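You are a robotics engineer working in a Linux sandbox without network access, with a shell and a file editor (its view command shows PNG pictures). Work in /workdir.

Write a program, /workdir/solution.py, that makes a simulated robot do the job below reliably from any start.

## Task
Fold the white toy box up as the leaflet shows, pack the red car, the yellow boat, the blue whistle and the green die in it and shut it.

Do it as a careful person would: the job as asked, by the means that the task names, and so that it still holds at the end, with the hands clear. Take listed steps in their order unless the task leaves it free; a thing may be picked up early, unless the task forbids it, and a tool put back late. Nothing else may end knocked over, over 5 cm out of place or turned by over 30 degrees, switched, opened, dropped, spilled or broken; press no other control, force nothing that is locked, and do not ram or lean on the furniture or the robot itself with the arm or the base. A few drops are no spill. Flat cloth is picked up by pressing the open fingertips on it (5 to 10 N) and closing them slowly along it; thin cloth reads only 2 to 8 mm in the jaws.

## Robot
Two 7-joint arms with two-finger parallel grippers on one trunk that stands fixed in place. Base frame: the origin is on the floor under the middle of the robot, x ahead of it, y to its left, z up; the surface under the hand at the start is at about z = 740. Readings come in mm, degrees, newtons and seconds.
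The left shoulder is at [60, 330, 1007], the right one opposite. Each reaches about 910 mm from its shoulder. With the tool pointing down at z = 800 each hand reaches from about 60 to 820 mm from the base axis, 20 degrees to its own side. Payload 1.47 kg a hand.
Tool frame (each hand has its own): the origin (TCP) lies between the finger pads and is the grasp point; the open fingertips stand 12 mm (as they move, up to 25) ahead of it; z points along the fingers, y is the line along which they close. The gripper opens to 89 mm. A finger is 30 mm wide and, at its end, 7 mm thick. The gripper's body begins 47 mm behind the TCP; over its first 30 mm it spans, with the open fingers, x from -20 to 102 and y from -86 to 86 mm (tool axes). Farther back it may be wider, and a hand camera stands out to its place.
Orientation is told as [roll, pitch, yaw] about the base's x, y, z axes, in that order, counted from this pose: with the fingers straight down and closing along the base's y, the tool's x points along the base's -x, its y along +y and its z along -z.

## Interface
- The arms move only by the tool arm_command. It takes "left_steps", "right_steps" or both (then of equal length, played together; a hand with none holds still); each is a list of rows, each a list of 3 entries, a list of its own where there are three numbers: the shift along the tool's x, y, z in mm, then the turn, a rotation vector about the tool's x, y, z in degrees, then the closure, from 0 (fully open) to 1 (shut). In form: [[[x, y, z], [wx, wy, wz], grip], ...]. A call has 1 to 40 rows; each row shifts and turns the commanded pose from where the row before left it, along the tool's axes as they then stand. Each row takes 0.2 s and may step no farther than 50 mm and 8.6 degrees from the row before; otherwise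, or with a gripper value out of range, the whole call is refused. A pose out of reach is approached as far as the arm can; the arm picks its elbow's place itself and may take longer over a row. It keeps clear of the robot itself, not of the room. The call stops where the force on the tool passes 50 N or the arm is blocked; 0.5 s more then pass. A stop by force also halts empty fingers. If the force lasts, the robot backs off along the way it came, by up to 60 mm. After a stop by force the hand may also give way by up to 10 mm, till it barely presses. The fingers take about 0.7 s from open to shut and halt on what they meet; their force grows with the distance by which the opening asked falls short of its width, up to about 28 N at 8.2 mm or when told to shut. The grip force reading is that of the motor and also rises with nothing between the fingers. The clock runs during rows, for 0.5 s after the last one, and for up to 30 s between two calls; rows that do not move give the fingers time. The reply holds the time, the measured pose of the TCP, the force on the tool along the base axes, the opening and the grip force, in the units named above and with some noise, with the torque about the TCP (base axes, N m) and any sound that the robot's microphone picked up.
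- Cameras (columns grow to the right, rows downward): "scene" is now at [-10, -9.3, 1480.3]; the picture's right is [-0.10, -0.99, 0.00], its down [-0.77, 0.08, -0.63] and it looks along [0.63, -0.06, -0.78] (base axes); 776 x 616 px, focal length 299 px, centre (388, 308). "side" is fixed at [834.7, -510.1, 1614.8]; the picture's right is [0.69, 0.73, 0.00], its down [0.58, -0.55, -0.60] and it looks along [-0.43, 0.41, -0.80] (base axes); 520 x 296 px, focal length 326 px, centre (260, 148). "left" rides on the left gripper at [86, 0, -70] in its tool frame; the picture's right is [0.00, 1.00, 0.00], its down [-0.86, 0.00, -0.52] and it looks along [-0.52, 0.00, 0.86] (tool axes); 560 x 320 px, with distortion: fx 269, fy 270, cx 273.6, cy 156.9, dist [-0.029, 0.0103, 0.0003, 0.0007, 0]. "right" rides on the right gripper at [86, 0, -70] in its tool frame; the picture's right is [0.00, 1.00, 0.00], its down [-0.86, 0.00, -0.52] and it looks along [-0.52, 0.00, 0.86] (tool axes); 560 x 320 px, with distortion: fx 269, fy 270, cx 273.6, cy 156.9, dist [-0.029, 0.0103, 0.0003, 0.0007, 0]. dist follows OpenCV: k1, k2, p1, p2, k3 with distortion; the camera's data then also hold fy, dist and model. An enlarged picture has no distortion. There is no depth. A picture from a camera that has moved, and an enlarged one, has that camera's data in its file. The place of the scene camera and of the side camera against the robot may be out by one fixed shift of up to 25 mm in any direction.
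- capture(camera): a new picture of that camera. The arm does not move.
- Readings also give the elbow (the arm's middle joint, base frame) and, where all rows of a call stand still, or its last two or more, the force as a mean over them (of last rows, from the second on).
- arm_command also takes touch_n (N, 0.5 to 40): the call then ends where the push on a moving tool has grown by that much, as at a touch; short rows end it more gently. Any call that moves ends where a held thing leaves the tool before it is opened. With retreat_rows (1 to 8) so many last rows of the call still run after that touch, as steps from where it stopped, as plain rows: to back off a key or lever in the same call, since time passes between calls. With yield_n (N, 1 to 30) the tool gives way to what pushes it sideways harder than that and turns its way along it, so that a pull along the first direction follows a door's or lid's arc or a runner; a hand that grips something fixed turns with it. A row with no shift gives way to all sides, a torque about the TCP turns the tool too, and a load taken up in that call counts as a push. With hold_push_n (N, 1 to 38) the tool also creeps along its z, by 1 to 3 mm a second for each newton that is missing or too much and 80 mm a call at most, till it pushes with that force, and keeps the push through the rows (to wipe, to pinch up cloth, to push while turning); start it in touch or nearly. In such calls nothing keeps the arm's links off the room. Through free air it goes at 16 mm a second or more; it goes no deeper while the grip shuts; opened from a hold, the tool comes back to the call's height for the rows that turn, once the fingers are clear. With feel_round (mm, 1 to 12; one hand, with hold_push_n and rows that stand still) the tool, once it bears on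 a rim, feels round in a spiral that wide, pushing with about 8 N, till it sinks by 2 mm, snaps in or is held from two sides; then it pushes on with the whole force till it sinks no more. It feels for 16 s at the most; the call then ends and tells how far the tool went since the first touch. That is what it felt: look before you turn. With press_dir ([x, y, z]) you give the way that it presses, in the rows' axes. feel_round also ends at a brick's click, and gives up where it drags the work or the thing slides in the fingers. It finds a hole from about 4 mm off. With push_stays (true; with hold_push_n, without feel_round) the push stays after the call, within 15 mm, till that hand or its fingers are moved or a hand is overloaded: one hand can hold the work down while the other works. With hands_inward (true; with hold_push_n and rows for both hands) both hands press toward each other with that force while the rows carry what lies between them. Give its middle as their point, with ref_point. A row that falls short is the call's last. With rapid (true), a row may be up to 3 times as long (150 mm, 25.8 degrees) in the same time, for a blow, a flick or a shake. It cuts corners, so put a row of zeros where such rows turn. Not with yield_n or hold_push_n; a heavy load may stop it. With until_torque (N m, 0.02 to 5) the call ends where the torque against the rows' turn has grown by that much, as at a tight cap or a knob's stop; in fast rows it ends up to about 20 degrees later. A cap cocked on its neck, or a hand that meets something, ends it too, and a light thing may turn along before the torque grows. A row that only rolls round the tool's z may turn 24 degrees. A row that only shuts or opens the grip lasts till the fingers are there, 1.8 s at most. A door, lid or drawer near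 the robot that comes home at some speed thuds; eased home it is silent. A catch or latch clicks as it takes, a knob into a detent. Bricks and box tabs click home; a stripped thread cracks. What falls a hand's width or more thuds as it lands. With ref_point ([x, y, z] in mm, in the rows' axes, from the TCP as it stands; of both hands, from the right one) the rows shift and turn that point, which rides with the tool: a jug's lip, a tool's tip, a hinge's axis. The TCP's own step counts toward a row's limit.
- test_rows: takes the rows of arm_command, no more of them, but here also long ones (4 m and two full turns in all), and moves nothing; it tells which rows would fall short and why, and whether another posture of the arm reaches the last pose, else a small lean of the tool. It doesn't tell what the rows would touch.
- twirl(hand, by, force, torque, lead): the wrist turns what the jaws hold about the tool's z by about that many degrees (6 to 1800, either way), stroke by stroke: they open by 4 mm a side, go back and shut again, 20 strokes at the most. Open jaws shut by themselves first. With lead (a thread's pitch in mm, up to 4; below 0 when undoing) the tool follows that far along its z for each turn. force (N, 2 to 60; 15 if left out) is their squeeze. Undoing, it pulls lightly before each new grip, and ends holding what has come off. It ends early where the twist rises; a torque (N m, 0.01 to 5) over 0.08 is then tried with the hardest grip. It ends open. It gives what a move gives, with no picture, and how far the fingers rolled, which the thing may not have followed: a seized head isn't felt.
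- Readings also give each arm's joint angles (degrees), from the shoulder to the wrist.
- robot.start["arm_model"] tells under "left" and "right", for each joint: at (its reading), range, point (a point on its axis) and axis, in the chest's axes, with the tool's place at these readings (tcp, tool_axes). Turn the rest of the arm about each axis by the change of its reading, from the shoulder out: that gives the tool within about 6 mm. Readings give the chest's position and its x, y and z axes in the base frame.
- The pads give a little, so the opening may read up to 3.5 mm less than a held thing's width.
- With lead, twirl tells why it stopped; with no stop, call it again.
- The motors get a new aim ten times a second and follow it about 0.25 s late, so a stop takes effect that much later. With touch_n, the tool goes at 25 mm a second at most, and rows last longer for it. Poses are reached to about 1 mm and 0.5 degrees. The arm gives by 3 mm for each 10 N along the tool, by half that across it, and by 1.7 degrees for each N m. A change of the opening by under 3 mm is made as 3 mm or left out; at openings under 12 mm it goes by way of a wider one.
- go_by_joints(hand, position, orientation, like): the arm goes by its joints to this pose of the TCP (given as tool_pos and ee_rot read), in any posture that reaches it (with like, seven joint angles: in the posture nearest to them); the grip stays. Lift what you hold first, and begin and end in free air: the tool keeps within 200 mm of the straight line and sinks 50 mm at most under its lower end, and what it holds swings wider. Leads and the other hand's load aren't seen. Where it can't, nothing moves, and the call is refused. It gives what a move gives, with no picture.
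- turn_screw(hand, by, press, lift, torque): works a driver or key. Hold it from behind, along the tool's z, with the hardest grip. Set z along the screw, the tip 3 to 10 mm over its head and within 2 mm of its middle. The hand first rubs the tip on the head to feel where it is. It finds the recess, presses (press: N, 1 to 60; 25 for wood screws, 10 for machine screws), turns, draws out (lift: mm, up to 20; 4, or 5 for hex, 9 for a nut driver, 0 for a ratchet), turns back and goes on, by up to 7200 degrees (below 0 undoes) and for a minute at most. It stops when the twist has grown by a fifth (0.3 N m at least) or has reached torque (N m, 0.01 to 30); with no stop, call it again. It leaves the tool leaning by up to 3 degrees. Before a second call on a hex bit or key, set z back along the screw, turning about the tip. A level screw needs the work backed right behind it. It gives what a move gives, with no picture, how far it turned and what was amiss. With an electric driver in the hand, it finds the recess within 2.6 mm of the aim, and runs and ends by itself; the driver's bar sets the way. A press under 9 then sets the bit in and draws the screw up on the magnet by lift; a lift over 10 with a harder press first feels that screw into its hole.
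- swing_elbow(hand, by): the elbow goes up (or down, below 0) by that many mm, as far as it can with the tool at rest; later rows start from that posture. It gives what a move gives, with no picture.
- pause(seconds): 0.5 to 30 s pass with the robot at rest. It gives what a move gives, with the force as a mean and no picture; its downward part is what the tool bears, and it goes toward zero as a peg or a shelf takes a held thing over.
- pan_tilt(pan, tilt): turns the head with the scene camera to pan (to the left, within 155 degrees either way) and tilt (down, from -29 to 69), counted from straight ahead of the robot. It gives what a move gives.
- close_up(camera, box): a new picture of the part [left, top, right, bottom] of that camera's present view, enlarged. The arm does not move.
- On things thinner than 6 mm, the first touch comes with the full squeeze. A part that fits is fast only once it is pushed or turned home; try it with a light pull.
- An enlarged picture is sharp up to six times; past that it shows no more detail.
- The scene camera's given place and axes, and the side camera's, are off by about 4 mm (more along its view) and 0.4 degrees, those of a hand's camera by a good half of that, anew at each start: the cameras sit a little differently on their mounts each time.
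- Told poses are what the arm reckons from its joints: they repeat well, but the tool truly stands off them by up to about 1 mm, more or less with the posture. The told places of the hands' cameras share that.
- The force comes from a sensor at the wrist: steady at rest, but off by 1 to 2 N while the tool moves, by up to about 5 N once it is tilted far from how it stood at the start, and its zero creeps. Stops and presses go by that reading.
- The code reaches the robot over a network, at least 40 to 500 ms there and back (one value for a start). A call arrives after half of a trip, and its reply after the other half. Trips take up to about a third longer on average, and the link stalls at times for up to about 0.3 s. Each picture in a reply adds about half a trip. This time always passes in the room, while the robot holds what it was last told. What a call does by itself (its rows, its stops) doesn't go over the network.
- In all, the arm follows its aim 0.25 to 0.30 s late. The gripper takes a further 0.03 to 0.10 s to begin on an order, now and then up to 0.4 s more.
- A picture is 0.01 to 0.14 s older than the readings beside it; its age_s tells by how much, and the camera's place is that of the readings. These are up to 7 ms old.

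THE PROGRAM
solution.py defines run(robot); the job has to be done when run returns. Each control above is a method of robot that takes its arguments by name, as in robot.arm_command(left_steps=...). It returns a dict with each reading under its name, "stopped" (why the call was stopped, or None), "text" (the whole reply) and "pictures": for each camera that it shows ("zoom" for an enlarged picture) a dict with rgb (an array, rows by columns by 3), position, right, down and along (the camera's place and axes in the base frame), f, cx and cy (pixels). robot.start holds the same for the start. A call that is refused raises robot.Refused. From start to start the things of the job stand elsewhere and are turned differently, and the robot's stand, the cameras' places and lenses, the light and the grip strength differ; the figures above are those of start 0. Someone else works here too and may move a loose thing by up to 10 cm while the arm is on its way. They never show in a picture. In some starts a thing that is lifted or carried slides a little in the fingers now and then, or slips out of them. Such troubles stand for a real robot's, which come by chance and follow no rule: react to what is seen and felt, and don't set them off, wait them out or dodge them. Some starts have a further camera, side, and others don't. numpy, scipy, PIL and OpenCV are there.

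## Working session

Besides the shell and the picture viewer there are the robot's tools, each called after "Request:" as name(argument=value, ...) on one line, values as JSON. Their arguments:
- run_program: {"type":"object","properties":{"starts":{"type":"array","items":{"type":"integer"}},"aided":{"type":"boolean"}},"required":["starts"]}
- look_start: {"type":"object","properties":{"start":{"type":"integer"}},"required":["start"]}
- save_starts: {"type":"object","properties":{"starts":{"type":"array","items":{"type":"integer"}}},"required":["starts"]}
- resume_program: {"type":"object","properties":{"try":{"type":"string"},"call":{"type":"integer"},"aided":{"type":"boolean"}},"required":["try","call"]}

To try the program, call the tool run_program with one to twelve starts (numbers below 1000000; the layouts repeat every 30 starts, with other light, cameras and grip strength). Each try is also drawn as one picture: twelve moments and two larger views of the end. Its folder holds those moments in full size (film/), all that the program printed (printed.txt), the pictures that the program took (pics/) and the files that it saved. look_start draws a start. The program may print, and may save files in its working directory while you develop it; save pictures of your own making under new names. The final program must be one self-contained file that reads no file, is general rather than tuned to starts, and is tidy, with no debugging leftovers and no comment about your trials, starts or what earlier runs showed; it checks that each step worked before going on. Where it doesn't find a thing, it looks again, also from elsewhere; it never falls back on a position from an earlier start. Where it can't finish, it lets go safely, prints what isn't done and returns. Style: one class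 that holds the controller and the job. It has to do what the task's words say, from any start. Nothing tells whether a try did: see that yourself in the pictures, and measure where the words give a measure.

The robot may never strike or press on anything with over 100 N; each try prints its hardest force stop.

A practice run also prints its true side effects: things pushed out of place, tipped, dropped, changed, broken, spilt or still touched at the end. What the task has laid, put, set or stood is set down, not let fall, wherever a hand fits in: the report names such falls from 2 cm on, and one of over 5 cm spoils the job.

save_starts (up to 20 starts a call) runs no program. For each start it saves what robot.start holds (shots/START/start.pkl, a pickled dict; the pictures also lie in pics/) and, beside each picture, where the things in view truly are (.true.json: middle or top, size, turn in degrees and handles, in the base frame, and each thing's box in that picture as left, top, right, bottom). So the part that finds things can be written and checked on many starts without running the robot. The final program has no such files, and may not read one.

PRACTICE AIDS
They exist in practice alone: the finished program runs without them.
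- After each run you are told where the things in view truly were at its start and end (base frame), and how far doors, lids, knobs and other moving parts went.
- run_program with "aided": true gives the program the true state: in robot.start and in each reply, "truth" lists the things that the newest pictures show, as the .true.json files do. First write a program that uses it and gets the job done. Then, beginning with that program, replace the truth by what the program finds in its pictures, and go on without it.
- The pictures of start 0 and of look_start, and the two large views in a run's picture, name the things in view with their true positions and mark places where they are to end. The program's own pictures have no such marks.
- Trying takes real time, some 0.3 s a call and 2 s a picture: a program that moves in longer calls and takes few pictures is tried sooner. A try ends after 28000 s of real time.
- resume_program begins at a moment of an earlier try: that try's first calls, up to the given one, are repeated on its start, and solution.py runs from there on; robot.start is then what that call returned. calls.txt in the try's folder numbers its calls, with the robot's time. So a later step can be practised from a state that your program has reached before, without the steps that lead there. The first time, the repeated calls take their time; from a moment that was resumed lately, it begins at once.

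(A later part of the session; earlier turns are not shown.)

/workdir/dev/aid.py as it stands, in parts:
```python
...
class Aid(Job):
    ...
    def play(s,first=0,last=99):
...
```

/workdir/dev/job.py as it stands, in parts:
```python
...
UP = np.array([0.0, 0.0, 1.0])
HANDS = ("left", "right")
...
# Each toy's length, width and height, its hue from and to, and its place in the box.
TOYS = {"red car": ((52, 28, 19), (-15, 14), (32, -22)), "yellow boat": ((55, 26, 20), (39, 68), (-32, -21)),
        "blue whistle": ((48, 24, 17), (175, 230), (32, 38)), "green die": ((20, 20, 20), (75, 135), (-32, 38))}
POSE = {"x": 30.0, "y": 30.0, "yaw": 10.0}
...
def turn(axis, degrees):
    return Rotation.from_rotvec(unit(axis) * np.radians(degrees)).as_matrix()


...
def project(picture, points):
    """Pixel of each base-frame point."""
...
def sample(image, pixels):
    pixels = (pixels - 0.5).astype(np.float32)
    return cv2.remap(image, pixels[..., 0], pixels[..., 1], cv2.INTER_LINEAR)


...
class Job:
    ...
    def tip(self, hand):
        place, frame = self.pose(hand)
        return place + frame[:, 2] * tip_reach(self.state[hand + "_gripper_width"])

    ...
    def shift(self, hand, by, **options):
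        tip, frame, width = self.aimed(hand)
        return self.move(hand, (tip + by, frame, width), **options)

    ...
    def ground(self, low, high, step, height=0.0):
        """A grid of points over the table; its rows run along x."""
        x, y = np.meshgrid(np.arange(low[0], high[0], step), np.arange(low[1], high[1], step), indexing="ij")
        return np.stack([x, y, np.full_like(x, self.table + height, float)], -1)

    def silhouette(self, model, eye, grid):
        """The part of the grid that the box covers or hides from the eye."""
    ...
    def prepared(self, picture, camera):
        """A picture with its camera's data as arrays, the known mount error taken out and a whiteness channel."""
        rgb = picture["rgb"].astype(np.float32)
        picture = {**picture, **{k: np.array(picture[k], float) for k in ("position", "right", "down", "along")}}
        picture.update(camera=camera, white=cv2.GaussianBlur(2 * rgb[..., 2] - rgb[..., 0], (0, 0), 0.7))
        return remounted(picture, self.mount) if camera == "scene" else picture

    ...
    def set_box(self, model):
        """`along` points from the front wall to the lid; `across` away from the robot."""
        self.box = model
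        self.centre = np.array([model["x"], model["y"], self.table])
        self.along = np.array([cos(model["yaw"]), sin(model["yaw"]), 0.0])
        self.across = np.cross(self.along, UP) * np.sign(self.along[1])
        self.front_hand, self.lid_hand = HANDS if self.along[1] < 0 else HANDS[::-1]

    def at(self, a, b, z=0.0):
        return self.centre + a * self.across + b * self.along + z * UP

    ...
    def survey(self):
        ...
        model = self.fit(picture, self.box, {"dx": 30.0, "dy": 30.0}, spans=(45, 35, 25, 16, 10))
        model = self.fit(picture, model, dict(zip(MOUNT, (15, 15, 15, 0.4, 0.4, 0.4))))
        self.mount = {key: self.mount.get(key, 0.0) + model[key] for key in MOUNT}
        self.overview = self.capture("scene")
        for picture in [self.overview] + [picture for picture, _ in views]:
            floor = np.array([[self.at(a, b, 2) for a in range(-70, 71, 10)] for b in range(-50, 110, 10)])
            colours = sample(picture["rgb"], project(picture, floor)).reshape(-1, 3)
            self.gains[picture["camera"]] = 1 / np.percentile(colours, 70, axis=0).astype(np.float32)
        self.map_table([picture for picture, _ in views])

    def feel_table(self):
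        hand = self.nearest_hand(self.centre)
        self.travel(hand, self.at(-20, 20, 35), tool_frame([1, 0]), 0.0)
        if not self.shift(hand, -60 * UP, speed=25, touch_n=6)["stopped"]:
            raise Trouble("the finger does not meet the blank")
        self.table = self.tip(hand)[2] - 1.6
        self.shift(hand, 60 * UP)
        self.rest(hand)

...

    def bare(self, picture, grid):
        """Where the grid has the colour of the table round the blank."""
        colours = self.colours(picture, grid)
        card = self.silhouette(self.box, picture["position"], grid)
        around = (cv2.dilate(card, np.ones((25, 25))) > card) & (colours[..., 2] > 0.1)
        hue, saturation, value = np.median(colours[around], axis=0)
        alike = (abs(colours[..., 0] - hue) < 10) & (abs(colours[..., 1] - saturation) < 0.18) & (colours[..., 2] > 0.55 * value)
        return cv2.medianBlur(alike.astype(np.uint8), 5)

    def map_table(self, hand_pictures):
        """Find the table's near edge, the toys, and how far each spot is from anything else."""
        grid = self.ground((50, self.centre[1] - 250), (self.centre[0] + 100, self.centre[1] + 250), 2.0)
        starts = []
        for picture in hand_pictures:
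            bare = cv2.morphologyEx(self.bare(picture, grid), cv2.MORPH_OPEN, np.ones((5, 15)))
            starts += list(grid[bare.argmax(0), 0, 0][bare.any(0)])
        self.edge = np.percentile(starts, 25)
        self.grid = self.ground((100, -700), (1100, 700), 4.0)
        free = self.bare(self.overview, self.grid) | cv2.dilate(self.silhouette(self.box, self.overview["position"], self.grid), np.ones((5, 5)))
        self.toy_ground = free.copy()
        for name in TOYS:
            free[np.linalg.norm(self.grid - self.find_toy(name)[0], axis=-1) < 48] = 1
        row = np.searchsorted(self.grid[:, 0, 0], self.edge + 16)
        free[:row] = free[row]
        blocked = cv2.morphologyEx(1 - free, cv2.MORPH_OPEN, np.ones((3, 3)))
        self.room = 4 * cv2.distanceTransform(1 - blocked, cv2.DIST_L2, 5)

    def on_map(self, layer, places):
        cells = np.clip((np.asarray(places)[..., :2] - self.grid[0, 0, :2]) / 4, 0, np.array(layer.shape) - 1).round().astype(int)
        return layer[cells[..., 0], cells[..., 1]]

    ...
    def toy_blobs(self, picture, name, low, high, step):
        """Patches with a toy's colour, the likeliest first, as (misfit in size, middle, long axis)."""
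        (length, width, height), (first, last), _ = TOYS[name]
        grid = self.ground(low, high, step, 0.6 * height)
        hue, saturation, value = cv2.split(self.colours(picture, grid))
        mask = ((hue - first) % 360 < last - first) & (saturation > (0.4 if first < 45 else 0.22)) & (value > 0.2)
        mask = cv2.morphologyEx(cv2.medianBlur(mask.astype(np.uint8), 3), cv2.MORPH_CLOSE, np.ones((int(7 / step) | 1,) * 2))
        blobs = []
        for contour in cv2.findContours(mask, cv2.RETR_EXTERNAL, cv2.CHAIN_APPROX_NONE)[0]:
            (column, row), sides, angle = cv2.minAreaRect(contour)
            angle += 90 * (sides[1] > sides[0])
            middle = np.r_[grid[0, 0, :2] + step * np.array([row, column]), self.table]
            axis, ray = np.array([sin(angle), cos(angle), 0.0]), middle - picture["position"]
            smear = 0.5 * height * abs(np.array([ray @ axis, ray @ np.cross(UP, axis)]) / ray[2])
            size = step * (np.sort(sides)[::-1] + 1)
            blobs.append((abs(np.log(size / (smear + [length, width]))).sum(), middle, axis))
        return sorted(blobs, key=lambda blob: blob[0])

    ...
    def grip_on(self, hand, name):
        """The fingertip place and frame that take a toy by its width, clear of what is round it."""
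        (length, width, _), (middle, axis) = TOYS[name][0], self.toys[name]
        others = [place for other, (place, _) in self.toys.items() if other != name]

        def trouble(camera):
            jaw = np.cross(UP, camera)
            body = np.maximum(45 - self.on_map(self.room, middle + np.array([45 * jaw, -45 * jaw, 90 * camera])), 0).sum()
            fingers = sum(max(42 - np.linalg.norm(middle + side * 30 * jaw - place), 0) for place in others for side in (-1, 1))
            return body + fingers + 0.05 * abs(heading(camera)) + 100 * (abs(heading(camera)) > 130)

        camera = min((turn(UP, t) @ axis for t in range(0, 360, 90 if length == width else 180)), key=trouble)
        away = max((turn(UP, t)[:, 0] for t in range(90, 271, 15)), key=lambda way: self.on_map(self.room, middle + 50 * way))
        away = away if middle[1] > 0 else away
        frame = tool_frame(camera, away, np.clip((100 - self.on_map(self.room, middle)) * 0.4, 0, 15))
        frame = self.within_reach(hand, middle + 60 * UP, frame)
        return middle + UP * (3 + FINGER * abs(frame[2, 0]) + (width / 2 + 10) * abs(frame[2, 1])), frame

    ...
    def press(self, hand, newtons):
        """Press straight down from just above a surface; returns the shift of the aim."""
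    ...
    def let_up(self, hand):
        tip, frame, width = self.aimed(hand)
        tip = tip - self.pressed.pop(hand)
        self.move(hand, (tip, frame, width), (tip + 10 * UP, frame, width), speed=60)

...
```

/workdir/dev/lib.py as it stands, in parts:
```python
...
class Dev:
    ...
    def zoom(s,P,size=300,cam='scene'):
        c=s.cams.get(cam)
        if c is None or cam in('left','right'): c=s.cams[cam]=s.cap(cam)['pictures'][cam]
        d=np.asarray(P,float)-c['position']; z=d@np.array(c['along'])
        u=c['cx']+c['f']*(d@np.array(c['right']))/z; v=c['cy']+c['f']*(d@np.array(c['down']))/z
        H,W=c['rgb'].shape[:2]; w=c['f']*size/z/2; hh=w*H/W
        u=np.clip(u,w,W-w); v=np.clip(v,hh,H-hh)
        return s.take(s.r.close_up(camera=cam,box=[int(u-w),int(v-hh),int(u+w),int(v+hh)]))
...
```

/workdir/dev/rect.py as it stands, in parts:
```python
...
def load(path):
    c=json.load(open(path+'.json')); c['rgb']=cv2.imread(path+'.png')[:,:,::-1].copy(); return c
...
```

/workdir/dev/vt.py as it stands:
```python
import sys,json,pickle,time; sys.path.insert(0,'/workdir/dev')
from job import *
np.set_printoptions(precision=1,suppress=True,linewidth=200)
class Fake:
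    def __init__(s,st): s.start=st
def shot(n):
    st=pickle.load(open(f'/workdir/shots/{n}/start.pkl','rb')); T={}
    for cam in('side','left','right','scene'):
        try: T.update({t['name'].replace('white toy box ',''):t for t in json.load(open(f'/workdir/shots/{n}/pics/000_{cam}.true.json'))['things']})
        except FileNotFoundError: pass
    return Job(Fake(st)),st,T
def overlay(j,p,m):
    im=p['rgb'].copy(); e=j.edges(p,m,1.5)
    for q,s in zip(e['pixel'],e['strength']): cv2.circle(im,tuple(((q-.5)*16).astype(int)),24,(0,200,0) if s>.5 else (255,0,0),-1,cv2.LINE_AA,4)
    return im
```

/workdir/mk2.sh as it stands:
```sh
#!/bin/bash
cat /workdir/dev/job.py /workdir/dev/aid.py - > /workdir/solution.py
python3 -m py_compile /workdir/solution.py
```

Request:
run_program(starts=[1,4,6,13], aided=true)

```text
start 1: the program ran to its end; ended at 60 s after 34 calls; force stops 0; side effects: none; picture: runs/051_start1/film.png
truly, at the start (base frame, mm): white toy box middle [557.0, 73.0, 741.0], turned 179.0 degrees; red car middle [514.0, 417.0, 749.0], turned -73.0 degrees; white toy box inside top [557.0, 72.0, 742.0], turned 179.0 degrees; yellow boat middle [820.0, -345.0, 750.0], turned -41.0 degrees; blue whistle middle [647.0, -408.0, 748.0], turned -94.0 degrees; green die middle [678.0, 366.0, 750.0], turned 95.0 degrees; white toy box inner wall middle [561.0, 227.0, 741.0], turned to -0.0 degrees (shut 90.0, open 0.0); white toy box right front ear middle [448.0, 174.0, 741.0], turned to -0.0 degrees (shut 90.0, open 0.0); white toy box wall top middle [560.0, 199.0, 741.0], turned to -0.0 degrees (shut 90.0, open 0.0); white toy box front wall middle [559.0, 171.0, 741.0], turned to -0.0 degrees (shut 90.0, open 0.0);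 white toy box right lid wing middle [450.0, -121.0, 741.0], turned to 0.0 degrees (shut 90.0, open 0.0); white toy box lid flap middle [550.0, -210.0, 741.0], turned to 0.0 degrees (shut 90.0, open 0.0); white toy box right side middle [445.0, 75.0, 741.0], turned to -0.0 degrees (shut 90.0, open 0.0); white toy box left front ear middle [671.0, 169.0, 741.0], turned to -0.0 degrees (shut 90.0, open 0.0); white toy box lid middle [552.0, -120.0, 741.0], turned to 0.0 degrees (shut 90.0, open 0.0); white toy box right back ear middle [443.0, -22.0, 741.0], turned to 0.0 degrees (shut 90.0, open 0.0)
truly, at the end (base frame, mm): white toy box middle [558.0, 72.0, 741.0], turned 179.0 degrees; red car middle [514.0, 417.0, 749.0], turned -73.0 degrees; white toy box inside top [558.0, 71.0, 742.0], turned 179.0 degrees; yellow boat middle [820.0, -345.0, 750.0], turned -41.0 degrees; blue whistle middle [647.0, -408.0, 748.0], turned -94.0 degrees; green die middle [678.0, 366.0, 750.0], turned 95.0 degrees; white toy box right front ear middle [448.0, 174.0, 741.0], turned to -0.0 degrees (shut 90.0, open 0.0); white toy box lid flap middle [551.0, -211.0, 741.0], turned to 0.0 degrees (shut 90.0, open 0.0); white toy box inner wall middle [562.0, 227.0, 741.0], turned to 0.0 degrees (shut 90.0, open 0.0); white toy box wall top middle [561.0, 199.0, 741.0], turned to 0.0 degrees (shut 90.0, open 0.0); white toy box right lid wing middle [450.0, -121.0, 741.0], turned to 0.0 degrees (shut 90.0, open 0.0); white toy box front wall middle [560.0, 170.0, 741.0], turned to -0.0 degrees (shut 90.0, open 0.0); white toy box right side middle [446.0, 75.0, 741.0], turned to 0.0 degrees (shut 90.0, open 0.0); white toy box lid middle [553.0, -120.0, 741.0], turned to -0.0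 degrees (shut 90.0, open 0.0); white axle pin middle [553.0, -590.0, 759.0], turned 0.0 degrees; white toy box right back ear middle [444.0, -22.0, 741.0], turned to 0.0 degrees (shut 90.0, open 0.0)
truly, parts that move: white toy box inner wall turns from 90 (shut) to 0 (open) degrees: -0 at the start, -0 to -0 on the way, 0 at the end; white toy box right front ear turns from 90 (shut) to 0 (open) degrees: -0 at the start, -0 to -0 on the way, -0 at the end; white toy box wall top turns from 90 (shut) to 0 (open) degrees: -0 at the start, -0 to -0 on the way, 0 at the end; white toy box front wall turns from 90 (shut) to 0 (open) degrees: -0 at the start, -0 to -0 on the way, -0 at the end; white toy box right lid wing turns from 90 (shut) to 0 (open) degrees: 0 at the start, 0 to 0 on the way, 0 at the end; white toy box lid flap turns from 90 (shut) to 0 (open) degrees: 0 at the start, 0 to 0 on the way, 0 at the end; white toy box right side turns from 90 (shut) to 0 (open) degrees: -0 at the start, -0 to -0 on the way, 0 at the end; white toy box left front ear turns from 90 (shut) to 0 (open) degrees: -0 at the start, -0 to -0 on the way, -0 at the end
END at call 34
ANGLES Rs=0.0 Ls=0.0 fw=-0.0 top=0.0 in=0.0 bw=0.0 lid=-0.0 flap=0.0 Rw=0.0 Lfe=-0.0 Rfe=-0.0 Lbe=0.0 Rbe=0.0

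start 4: the program ran to its end; ended at 51 s after 34 calls; force stops 0; side effects: none; picture: runs/051_start4/film.png
truly, at the start (base frame, mm): white toy box middle [528.0, -16.0, 741.0], turned -5.0 degrees; red car middle [402.0, 342.0, 749.0], turned -80.0 degrees; white toy box inside top [528.0, -15.0, 742.0], turned -5.0 degrees; yellow boat middle [594.0, -256.0, 750.0], turned -21.0 degrees; blue whistle middle [733.0, -248.0, 748.0], turned 135.0 degrees; green die middle [527.0, 325.0, 750.0], turned -95.0 degrees; white toy box right front ear middle [630.0, -125.0, 741.0], turned to -0.0 degrees (shut 90.0, open 0.0); white toy box inner wall middle [513.0, -170.0, 741.0], turned to -0.0 degrees (shut 90.0, open 0.0); white toy box wall top middle [516.0, -142.0, 741.0], turned to -0.0 degrees (shut 90.0, open 0.0); white toy box front wall middle [519.0, -114.0, 741.0], turned to -0.0 degrees (shut 90.0, open 0.0); white toy box left lid wing middle [443.0, 189.0, 741.0], turned to 0.0 degrees (shut 90.0, open 0.0); white toy box lid flap middle [553.0, 266.0, 741.0], turned to 0.0 degrees (shut 90.0, open 0.0); white toy box lid middle [545.0, 176.0, 741.0], turned to 0.0 degrees (shut 90.0, open 0.0); white toy box right side middle [639.0, -26.0, 741.0], turned to -0.0 degrees (shut 90.0, open 0.0); white toy box left front ear middle [407.0, -104.0, 741.0], turned to -0.0 degrees (shut 90.0, open 0.0); white toy box left back ear middle [425.0, 91.0, 741.0], turned to 0.0 degrees (shut 90.0, open 0.0)
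truly, at the end (base frame, mm): white toy box middle [528.0, -16.0, 741.0], turned -5.0 degrees; red car middle [402.0, 342.0, 749.0], turned -80.0 degrees; white toy box inside top [528.0, -14.0, 742.0], turned -5.0 degrees; yellow boat middle [594.0, -256.0, 750.0], turned -21.0 degrees; blue whistle middle [733.0, -248.0, 748.0], turned 135.0 degrees; green die middle [527.0, 325.0, 750.0], turned -95.0 degrees; white toy box left lid wing middle [443.0, 189.0, 741.0], turned to 0.0 degrees (shut 90.0, open 0.0); white toy box lid flap middle [554.0, 266.0, 741.0], turned to 0.0 degrees (shut 90.0, open 0.0); white axle pin middle [503.0, -490.0, 759.0], turned 0.0 degrees; white toy box inner wall middle [514.0, -169.0, 741.0], turned to -0.0 degrees (shut 90.0, open 0.0); white toy box lid middle [545.0, 176.0, 741.0], turned to -0.0 degrees (shut 90.0, open 0.0); white axle pin middle [551.0, -490.0, 759.0], turned 180.0 degrees; white toy box wall top middle [516.0, -142.0, 741.0], turned to -0.0 degrees (shut 90.0, open 0.0); white toy box left front ear middle [408.0, -104.0, 741.0], turned to -0.0 degrees (shut 90.0, open 0.0); yellow felt plug middle [422.0, -545.0, 753.0], turned -90.0 degrees; white toy box left back ear middle [425.0, 92.0, 741.0], turned to 0.0 degrees (shut 90.0, open 0.0)
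truly, parts that move: white toy box right front ear turns from 90 (shut) to 0 (open) degrees: -0 at the start, -0 to -0 on the way, -0 at the end; white toy box inner wall turns from 90 (shut) to 0 (open) degrees: -0 at the start, -0 to -0 on the way, -0 at the end; white toy box wall top turns from 90 (shut) to 0 (open) degrees: -0 at the start, -0 to -0 on the way, -0 at the end; white toy box front wall turns from 90 (shut) to 0 (open) degrees: -0 at the start, -0 to -0 on the way, -0 at the end; white toy box left lid wing turns from 90 (shut) to 0 (open) degrees: 0 at the start, 0 to 0 on the way, 0 at the end; white toy box lid flap turns from 90 (shut) to 0 (open) degrees: 0 at the start, 0 to 0 on the way, 0 at the end; white toy box lid turns from 90 (shut) to 0 (open) degrees: 0 at the start, 0 to 0 on the way, -0 at the end; white toy box right side turns from 90 (shut) to 0 (open) degrees: -0 at the start, -0 to -0 on the way, 0 at the end
END at call 34
ANGLES Rs=0.0 Ls=0.0 fw=-0.0 top=-0.0 in=-0.0 bw=0.0 lid=-0.0 flap=0.0 Lw=0.0 Lfe=-0.0 Rfe=-0.0 Lbe=0.0 Rbe=0.0

start 6: the program ran to its end; ended at 48 s after 34 calls; force stops 0; side effects: none; picture: runs/051_start6/film.png
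truly, at the start (base frame, mm): white toy box middle [565.0, 76.0, 741.0], turned -164.0 degrees; red car middle [403.0, 69.0, 749.0], turned 112.0 degrees; white toy box inside top [565.0, 75.0, 742.0], turned -164.0 degrees; yellow boat middle [738.0, -352.0, 750.0], turned 125.0 degrees; blue whistle middle [681.0, -280.0, 748.0], turned 130.0 degrees; green die middle [541.0, 306.0, 750.0], turned 176.0 degrees; white toy box inner wall middle [523.0, 225.0, 741.0], turned to -0.0 degrees (shut 90.0, open 0.0); white toy box wall top middle [530.0, 198.0, 741.0], turned to -0.0 degrees (shut 90.0, open 0.0); white toy box front wall middle [538.0, 170.0, 741.0], turned to -0.0 degrees (shut 90.0, open 0.0); white toy box right front ear middle [430.0, 141.0, 741.0], turned to -0.0 degrees (shut 90.0, open 0.0); white toy box left front ear middle [645.0, 201.0, 741.0], turned to -0.0 degrees (shut 90.0, open 0.0); white toy box right side middle [457.0, 45.0, 741.0], turned to -0.0 degrees (shut 90.0, open 0.0); yellow felt plug middle [422.0, -645.0, 753.0], turned -90.0 degrees; white toy box left side middle [672.0, 106.0, 741.0], turned to -0.0 degrees (shut 90.0, open 0.0); ball bearing middle [484.0, -660.0, 758.0], turned 0.0 degrees; white axle pin middle [503.0, -590.0, 759.0], turned 0.0 degrees
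truly, at the end (base frame, mm): white toy box middle [565.0, 75.0, 741.0], turned -164.0 degrees; red car middle [403.0, 69.0, 749.0], turned 112.0 degrees; white toy box inside top [565.0, 74.0, 742.0], turned -164.0 degrees; yellow boat middle [738.0, -352.0, 750.0], turned 125.0 degrees; blue whistle middle [681.0, -280.0, 748.0], turned 130.0 degrees; green die middle [541.0, 306.0, 750.0], turned 176.0 degrees; white toy box inner wall middle [523.0, 224.0, 741.0], turned to -0.0 degrees (shut 90.0, open 0.0); white toy box wall top middle [531.0, 197.0, 741.0], turned to -0.0 degrees (shut 90.0, open 0.0); white toy box right front ear middle [431.0, 140.0, 741.0], turned to -0.0 degrees (shut 90.0, open 0.0); white toy box front wall middle [538.0, 170.0, 741.0], turned to -0.0 degrees (shut 90.0, open 0.0); white toy box right lid wing middle [519.0, -141.0, 741.0], turned to 0.0 degrees (shut 90.0, open 0.0); white toy box lid flap middle [642.0, -197.0, 741.0], turned to 0.0 degrees (shut 90.0, open 0.0); white axle pin middle [503.0, -590.0, 759.0], turned 0.0 degrees; white toy box left front ear middle [646.0, 201.0, 741.0], turned to -0.0 degrees (shut 90.0, open 0.0); white toy box right side middle [457.0, 45.0, 741.0], turned to 0.0 degrees (shut 90.0, open 0.0); white toy box right back ear middle [484.0, -49.0, 741.0], turned to 0.0 degrees (shut 90.0, open 0.0)
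truly, parts that move: white toy box inner wall turns from 90 (shut) to 0 (open) degrees: -0 at the start, -0 to -0 on the way, -0 at the end; white toy box wall top turns from 90 (shut) to 0 (open) degrees: -0 at the start, -0 to -0 on the way, -0 at the end; white toy box front wall turns from 90 (shut) to 0 (open) degrees: -0 at the start, -0 to -0 on the way, -0 at the end; white toy box right front ear turns from 90 (shut) to 0 (open) degrees: -0 at the start, -0 to -0 on the way, -0 at the end; white toy box left front ear turns from 90 (shut) to 0 (open) degrees: -0 at the start, -0 to -0 on the way, -0 at the end; white toy box right side turns from 90 (shut) to 0 (open) degrees: -0 at the start, -0 to -0 on the way, 0 at the end; white toy box left side turns from 90 (shut) to 0 (open) degrees: -0 at the start, -0 to -0 on the way, 0 at the end; white toy box right lid wing turns from 90 (shut) to 0 (open) degrees: 0 at the start, 0 to 0 on the way, 0 at the end
END at call 34
ANGLES Rs=0.0 Ls=0.0 fw=-0.0 top=-0.0 in=-0.0 bw=0.0 lid=-0.0 flap=0.0 Rw=0.0 Lfe=-0.0 Rfe=-0.0 Lbe=0.0 Rbe=0.0

start 13: the program ran to its end; ended at 51 s after 35 calls; force stops 0; side effects: none; picture: runs/051_start13/film.png
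truly, at the start (base frame, mm): white toy box middle [416.0, -34.0, 741.0], turned -160.0 degrees; red car middle [420.0, 374.0, 749.0], turned -160.0 degrees; white toy box inside top [416.0, -35.0, 742.0], turned -160.0 degrees; yellow boat middle [664.0, -239.0, 750.0], turned -44.0 degrees; blue whistle middle [324.0, -376.0, 748.0], turned -75.0 degrees; green die middle [499.0, 242.0, 750.0], turned -19.0 degrees; white toy box inner wall middle [363.0, 111.0, 741.0], turned to -0.0 degrees (shut 90.0, open 0.0); white toy box left front ear middle [487.0, 97.0, 741.0], turned to -0.0 degrees (shut 90.0, open 0.0); white toy box wall top middle [373.0, 85.0, 741.0], turned to -0.0 degrees (shut 90.0, open 0.0); white toy box right lid wing middle [387.0, -254.0, 741.0], turned to 0.0 degrees (shut 90.0, open 0.0); white toy box lid middle [482.0, -215.0, 741.0], turned to 0.0 degrees (shut 90.0, open 0.0); white toy box front wall middle [382.0, 58.0, 741.0], turned to -0.0 degrees (shut 90.0, open 0.0); white toy box right back ear middle [345.0, -164.0, 741.0], turned to 0.0 degrees (shut 90.0, open 0.0); white toy box back wall middle [450.0, -127.0, 741.0], turned to -0.0 degrees (shut 90.0, open 0.0); white toy box lid flap middle [513.0, -300.0, 741.0], turned to 0.0 degrees (shut 90.0, open 0.0); white toy box left side middle [521.0, 4.0, 741.0], turned to -0.0 degrees (shut 90.0, open 0.0)
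truly, at the end (base frame, mm): white toy box middle [416.0, -34.0, 741.0], turned -160.0 degrees; red car middle [420.0, 374.0, 749.0], turned -160.0 degrees; white toy box inside top [417.0, -35.0, 742.0], turned -160.0 degrees; yellow boat middle [664.0, -239.0, 750.0], turned -44.0 degrees; blue whistle middle [324.0, -376.0, 748.0], turned -75.0 degrees; green die middle [499.0, 242.0, 750.0], turned -19.0 degrees; white toy box right lid wing middle [387.0, -254.0, 741.0], turned to 0.0 degrees (shut 90.0, open 0.0); white toy box lid flap middle [513.0, -300.0, 741.0], turned to 0.0 degrees (shut 90.0, open 0.0); white toy box lid middle [482.0, -215.0, 741.0], turned to -0.0 degrees (shut 90.0, open 0.0); white toy box right back ear middle [345.0, -164.0, 741.0], turned to 0.0 degrees (shut 90.0, open 0.0); white toy box back wall middle [450.0, -126.0, 741.0], turned to 0.0 degrees (shut 90.0, open 0.0); white axle pin middle [401.0, -540.0, 759.0], turned 180.0 degrees; white axle pin middle [353.0, -540.0, 759.0], turned 0.0 degrees; white axle pin middle [449.0, -540.0, 759.0], turned 180.0 degrees; white toy box inner wall middle [363.0, 111.0, 741.0], turned to -0.0 degrees (shut 90.0, open 0.0); white axle pin middle [497.0, -540.0, 759.0], turned 0.0 degrees
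truly, parts that move: white toy box inner wall turns from 90 (shut) to 0 (open) degrees: -0 at the start, -0 to -0 on the way, -0 at the end; white toy box left front ear turns from 90 (shut) to 0 (open) degrees: -0 at the start, -0 to -0 on the way, -0 at the end; white toy box wall top turns from 90 (shut) to 0 (open) degrees: -0 at the start, -0 to -0 on the way, -0 at the end; white toy box right lid wing turns from 90 (shut) to 0 (open) degrees: 0 at the start, 0 to 0 on the way, 0 at the end; white toy box lid turns from 90 (shut) to 0 (open) degrees: 0 at the start, 0 to 0 on the way, -0 at the end; white toy box front wall turns from 90 (shut) to 0 (open) degrees: -0 at the start, -0 to -0 on the way, -0 at the end; white toy box right back ear turns from 90 (shut) to 0 (open) degrees: 0 at the start, 0 to 0 on the way, 0 at the end; white toy box back wall turns from 90 (shut) to 0 (open) degrees: -0 at the start, -0 to -0 on the way, 0 at the end
END at call 35
ANGLES Rs=0.0 Ls=0.0 fw=-0.0 top=-0.0 in=-0.0 bw=0.0 lid=-0.0 flap=0.0 Lw=0.0 Rw=0.0 Lfe=-0.0 Rfe=-0.0 Lbe=0.0 Rbe=0.0
```

```bash
cd /workdir; for s in 1 4 6 13; do echo == $s; grep -E "SEE|TOY|table" runs/051_start$s/log.txt | cut -c1-170; done; grep -v -E "SEE|TOY" runs/051_start1/log.txt | cut -c1-150 | head -20; ls -l --time-style=full-iso runs/051_start*/log.txt runs/051_start*/solution.py | cut -c30-
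```

```text
== 1
  SEE 4 scene 0.92 [567.6  79.1 268.8] err[10.6  6.1 -0.2] 
  SEE 9 scene 0.91 [568.   78.8 268.8] err[10.   6.8 -0.2] 
  SEE 12 left 0.97 [557.1  72.3 268.7] err[-0.9  0.3 -0.3] 
  SEE 15 left 0.97 [559.2  71.4 268.6] err[ 1.2 -0.6 -0.4] 
  SEE 19 right 0.97 [557.   70.2 268.7] err[-1.  -1.8 -0.3] 
  SEE 22 right 0.96 [554.1  73.3 268.7] err[-3.9  1.3 -0.3] 
  SEE 24 scene 0.91 [568.   78.8 268.8] err[10.   6.8 -0.2] 
  TOY 28 scene red car misfit 0.09 [510.9 413.1] err[-3.1 -3.9 -1.1]
  TOY 30 scene yellow boat misfit 0.33 [ 815.3 -342.2] err[-4.7  2.8 -4. ]
  TOY 32 scene blue whistle misfit 0.31 [ 650.5 -405.2] err[ 3.5  2.8 26.8]
  TOY 34 scene green die misfit 0.31 [674.1 365.1] err[ -3.9  -0.9 -79.6]
  table 740.4 edge 256 mount [-10.3 -12.1  -0.    0.4   0.5   0.1] goal {'x': np.float64(500.0), 'y': np.float64(50.0), 'yaw': np.float64(-90.0)}
== 4
  SEE 4 scene 0.98 [510.3  -8.9  84.7] err[-17.7   7.1  -0.3] 
  SEE 9 scene 0.98 [510.1  -8.9  84.7] err[-17.9   7.1  -0.3] 
  SEE 12 left 0.96 [528.6 -14.1  85. ] err[ 0.6  1.9 -0. ] 
  SEE 15 left 0.97 [528.6 -15.4  84.9] err[ 0.6  0.6 -0.1] 
  SEE 19 right 0.97 [527.3 -18.9  85.1] err[-0.7 -2.9  0.1] 
  SEE 22 right 0.97 [531.2 -13.   85. ] err[ 3.2  3.  -0. ] 
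  SEE 24 scene 0.98 [510.   -8.8  84.7] err[-18.    7.2  -0.3] 
  TOY 28 scene red car misfit 0.14 [400.3 338.9] err[-1.7 -3.1 -0.5]
  TOY 30 scene yellow boat misfit 0.15 [ 593.4 -255. ] err[-0.6  1.   0.4]
  TOY 32 scene blue whistle misfit 0.18 [ 729.4 -251.4] err[-3.6 -3.4 26.9]
  TOY 34 scene green die misfit 0.13 6.47 [529.9 325. ] err[ 2.9  0.  -9. ]
  table 741.0 edge 312 mount [15.  -5.8  7.2 -0.3 -0.   0.2] goal {'x': np.float64(499.5), 'y': np.float64(-50.0), 'yaw': np.float64(90.0)}
== 6
  SEE 4 scene 0.92 [550.7  79.6 285.3] err[-14.3   3.6  -0.7] 
  SEE 9 scene 0.87 [550.2  80.3 285.3] err[-14.8   5.3  -0.7] 
  SEE 12 left 0.97 [563.7  73.6 285.8] err[-1.3 -1.4 -0.2] 
  SEE 15 left 0.96 [567.4  80.2 285.8] err[ 2.4  5.2 -0.2] 
  SEE 19 right 0.97 [563.1  79.7 285.7] err[-1.9  4.7 -0.3] 
  SEE 22 right 0.96 [570.5  72.9 285.5] err[ 5.5 -2.1 -0.5] 
  SEE 24 scene 0.88 [550.4  80.1 285.3] err[-14.6   5.1  -0.7] 
  TOY 28 scene red car misfit 0.15 [402.7  69.8] err[-0.3  0.8 -0.2]
  TOY 30 scene yellow boat misfit 0.29 [ 736.6 -348.6] err[-1.4  3.4  4.8]
  TOY 32 scene blue whistle misfit 0.18 [ 676.4 -281.1] err[-4.6 -1.1 26.4]
  TOY 34 scene green die misfit 0.23 [541.5 307.5] err[0.5 1.5 4. ]
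  table 741.0 edge 360 mount [12.2 -3.3  5.1 -0.1  0.1  0.3] goal {'x': np.float64(508.0), 'y': np.float64(50.0), 'yaw': np.float64(-90.0)}
== 13
  SEE 4 scene 0.98 [414.5 -17.1 290. ] err[-1.5 16.9  0. ] 
  SEE 9 scene 0.94 [413.7 -16.3 290. ] err[-2.3 17.7 -0. ] 
  SEE 12 left 0.97 [415.7 -34.3 290.5] err[-0.3 -0.3  0.5] 
  SEE 15 left 0.96 [418.4 -34.2 290.4] err[ 2.4 -0.2  0.4] 
  SEE 19 right 0.97 [417.  -33.8 290.2] err[1.  0.2 0.2] 
  SEE 23 right 0.96 [416.7 -36.9 290.1] err[ 0.7 -2.9  0.1] 
  SEE 25 scene 0.94 [413.7 -16.3 290. ] err[-2.3 17.7 -0. ] 
  TOY 29 scene red car misfit 0.21 [415.6 370.8] err[-4.4 -3.2  0.1]
  TOY 31 scene yellow boat misfit 0.29 [ 662. -236.] err[-2.  3. -1.]
  TOY 33 scene blue whistle misfit 0.14 [ 331.  -373.5] err[ 7.   2.5 26.3]
  TOY 35 scene green die misfit 0.28 [497.2 241.5] err[ -1.8  -0.5 -89.4]
  table 741.9 edge 212 mount [ -0.8 -20.9   6.3   0.1  -0.    0.3] goal {'x': np.float64(374.0), 'y': np.float64(50.0), 'yaw': np.float64(-90.0)}
STEP 0 at call 0: find the blank and the toys
1 4s go_by_joints l[ 400.3  313.6 1048.9] w88.7 e328 L[0 0 0] R[0 0 0]  box[557  73 741] 179/0  
2 8s go_by_joints r[ 400.  -313.5 1049.4] w88.7 e331 L[0 0 0] R[1 0 0]    
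5 14s l[-19.5  21.2  36.3] w0.0 e267 L[0 0 0] R[0 0 0]    
6 16s l[-18.8  20.3   2. ] w0.0 e262 L[0 0 1] R[0 0 0]  box[558  72 741] 179/0 stopped in row 9 (left hand): the force on the tool changed by as much 
7 18s l[-18.8  20.6  62. ] w0.0 e270 L[0 0 0] R[0 0 0]    
8 20s go_by_joints l[-172.2 -231.4  296. ] w0.0 e331 L[0 0 0] R[ 0  0 -1]    
10 24s l[-52.3  60.5 198.7] w0.0 e269 L[0 0 0] R[0 0 0]    
11 25s pause L[0 0 0] R[0 0 0]    
13 32s l[-52.   60.6 198.4] w0.0 e252 L[0 0 0] R[0 0 0]    
14 33s pause L[0 0 0] R[0 0 0]    
16 37s go_by_joints l[-173.2 -231.6  296.4] w0.0 e331 L[0 0 0] R[0 0 0]    
17 41s r[-51.3  59.8 199.5] w0.0 e264 L[0 0 0] R[0 0 0]    
18 42s pause L[0 0 0] R[0 0 0]    
20 49s r[-51.   59.6 200.3] w0.0 e303 L[0 0 0] R[0 0 0]    
21 50s pause L[0 0 0] R[0 0 0]    
23 53s go_by_joints r[-160.2  396.   296.1] w0.0 e330 L[0 0 0] R[0 0 0]    
  table 740.4 edge 256 mount [-10.3 -12.1  -0.    0.4   0.5   0.1] goal {'x': np.float64(500.0), 'y': np.float64(50.0), 'yaw': np.float64(-90.0)}
END at call 34
ANGLES Rs=0.0 Ls=0.0 fw=-0.0 top=0.0 in=0.0 bw=0.0 lid=-0.0 flap=0.0 Rw=0.0 Lfe=-0.0 Rfe=-0.0 Lbe=0.0 Rbe=0.0
5 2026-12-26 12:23:05.278994486 +0000 runs/051_start1/log.txt
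2 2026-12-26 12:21:39.654530132 +0000 runs/051_start1/solution.py
9 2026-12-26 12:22:57.011000565 +0000 runs/051_start13/log.txt
2 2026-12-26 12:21:39.833761432 +0000 runs/051_start13/solution.py
6 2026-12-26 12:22:55.588777683 +0000 runs/051_start4/log.txt
2 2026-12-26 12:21:39.781879740 +0000 runs/051_start4/solution.py
3 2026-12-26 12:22:49.531490299 +0000 runs/051_start6/log.txt
2 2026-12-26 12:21:39.977538903 +0000 runs/051_start6/solution.py
```

```bash
cd /workdir; ls runs/051_start1/pics | tr '\n' ' '; python3 - <<'EOF'
import cv2,glob,numpy as np
a=[cv2.imread(f) for f in ['runs/051_start1/fit012.jpg','runs/051_start4/fit022.jpg']]
a.append(cv2.resize(cv2.imread('runs/051_start1/room.png'),(448,320)))
z=sorted(glob.glob('runs/051_start1/pics/*zoom.png'))[-4:]
b=[cv2.resize(cv2.imread(f)[150:466,192:584],(392,316)) for f in z]
cv2.imwrite('dev/m.png',np.vstack([np.hstack(a),np.hstack(b)]))
EOF
```

```text
000_left.json 000_left.png 000_right.json 000_right.png 000_scene.json 000_scene.png 000_side.json 000_side.png 004_scene.json 004_scene.png 005_zoom.json 005_zoom.png 012_zoom.json 012_zoom.png 016_left.json 016_left.png 020_left.json 020_left.png 025_right.json 025_right.png 030_right.json 030_right.png 032_zoom.json 032_zoom.png 034_zoom.json 034_zoom.png 035_scene.json 035_scene.png 036_scene.json 036_scene.png 037_zoom.json 037_zoom.png 038_scene.json 038_scene.png 039_zoom.json 039_zoom.png 040_scene.json 040_scene.png 041_zoom.json 041_zoom.png 042_scene.json 042_scene.png 043_zoom.json 043_zoom.png 
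```

View /workdir/dev/m.png

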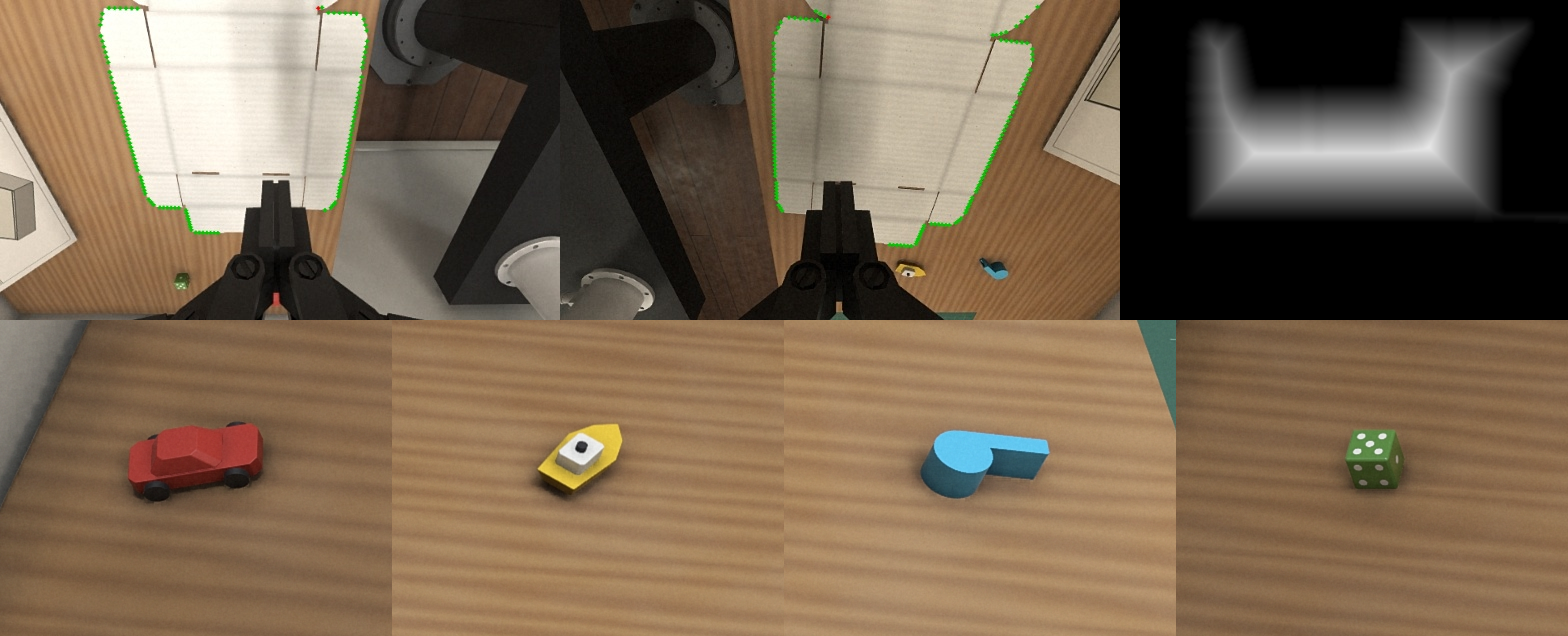

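```bash
cd /workdir; python3 - <<'EOF'
s=open('dev/job.py').read()
def rep(a,b,n=1):
    global s
    assert s.count(a)>=1,a
    s=s.replace(a,b) if n==0 else s.replace(a,b,n)
a=s.index('    def bare('); b=s.index('        self.grid = self.ground((100')
s=s[:a]+'''    def table_colours(self, picture, grid):
        """The colours over the grid, the table's own colour, and where the blank lies."""
        colours = self.colours(picture, grid)
        card = self.silhouette(self.box, picture["position"], grid)
        around = (cv2.dilate(card, np.ones((21, 21))) > card) & (colours[..., 2] > 0.1)
        return colours, np.median(colours[around], axis=0), cv2.dilate(card, np.ones((5, 5)))

    def find_edge(self, hand_pictures):
        """The x at which the table's colour begins."""
        grid = self.ground((50, self.centre[1] - 300), (self.centre[0] + 100, self.centre[1] + 300), 1.5)
        rise = 0
        for picture in hand_pictures:
            colours, table, card = self.table_colours(picture, grid)
            likeness = np.clip(1 - np.linalg.norm((colours - table) / [25, 0.4, 0.4 * table[2]], axis=-1), 0, 1)
            rise = rise + ((likeness[4:] - likeness[:-4]) * (1 - card[2:-2])).sum(1)
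        return grid[np.argmax(np.convolve(rise, np.ones(3), "same")) + 2, 0, 0]

    def map_table(self):
        """Find the toys, and how far each spot of the table is from anything else."""
'''+s[b:]
rep('''        free = self.bare(self.overview, self.grid) | cv2.dilate(self.silhouette(self.box, self.overview["position"], self.grid), np.ones((5, 5)))
''','''        colours, table, card = self.table_colours(self.overview, self.grid)
        bare = (abs(colours - table)[..., :2] < [10, 0.18]).all(-1) & (colours[..., 2] > 0.5 * table[2])
        free = cv2.medianBlur(bare.astype(np.uint8), 5) | card
''')
rep('''        self.map_table([picture for picture, _ in views])
''','''        self.edge = self.find_edge([picture for picture, _ in views])
        self.map_table()
''')
rep('''        self.table = self.tip(hand)[2] - 1.6
        self.shift(hand, 60 * UP)
''','''        self.pressed[hand] = self.press(hand, 4)
        self.table = self.tip(hand)[2] - 1.6
        self.let_up(hand)
        self.shift(hand, 60 * UP)
''')
rep('''            (column, row), sides, angle = cv2.minAreaRect(contour)
''','''            _, sides, angle = cv2.minAreaRect(contour)
            moments = cv2.moments(contour)
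            if moments["m00"] < 4:
                continue
''')
rep('''step * np.array([row, column]), self.table]''','''step * np.array([moments["m01"], moments["m10"]]) / moments["m00"], self.table]''')
rep('(32, -22))','(32, -26))'); rep('(-32, -21))','(-32, -22))'); rep('(32, 38))','(32, 33))')
rep('''        away = max((turn(UP, t)[:, 0] for t in range(90, 271, 15)), key=lambda way: self.on_map(self.room, middle + 50 * way))
        away = away if middle[1] > 0 else away
''','''        away = max((turn(UP, t)[:, 0] for t in range(90, 271, 15)), key=lambda way: self.on_map(self.room, middle + 50 * way))
''')
open('dev/job.py','w').write(s)
EOF
cat > dev/t3.py <<'EOF'
from vt import *
from rect import load
import glob
for n in (1,4,6,13):
    j,st,T=shot(n); b=T['white toy box']
    j.set_box({**j.box,'x':b['centre'][0],'y':b['centre'][1],'yaw':b['yaw']+90})
    ps=[]
    for h in HANDS:
        for f in sorted(glob.glob(f'../runs/051_start{n}/pics/*_{h}.png'))[1:]:
            p=j.prepared(load(f[:-4]),h); ps.append(p)
            floor = np.array([[j.at(a, b, 2) for a in range(-70, 71, 10)] for b in range(-50, 110, 10)])
            j.gains[h]=1/np.percentile(sample(p["rgb"], project(p, floor)).reshape(-1, 3),70,axis=0).astype(np.float32)
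    print(n,j.find_edge(ps),[j.find_edge([p]) for p in ps])
EOF
cd dev; python3 t3.py; cd ..; ./mk2.sh <<'EOF'
def body(j): j.play()
EOF
```

```text
1 411.5 [np.float64(411.5), np.float64(414.5), np.float64(410.0), np.float64(408.5)]
4 362.0 [np.float64(362.0), np.float64(362.0), np.float64(360.5), np.float64(365.0)]
6 360.5 [np.float64(359.0), np.float64(363.5), np.float64(360.5), np.float64(368.0)]
13 212.0 [np.float64(210.5), np.float64(213.5), np.float64(213.5), np.float64(212.0)]
```

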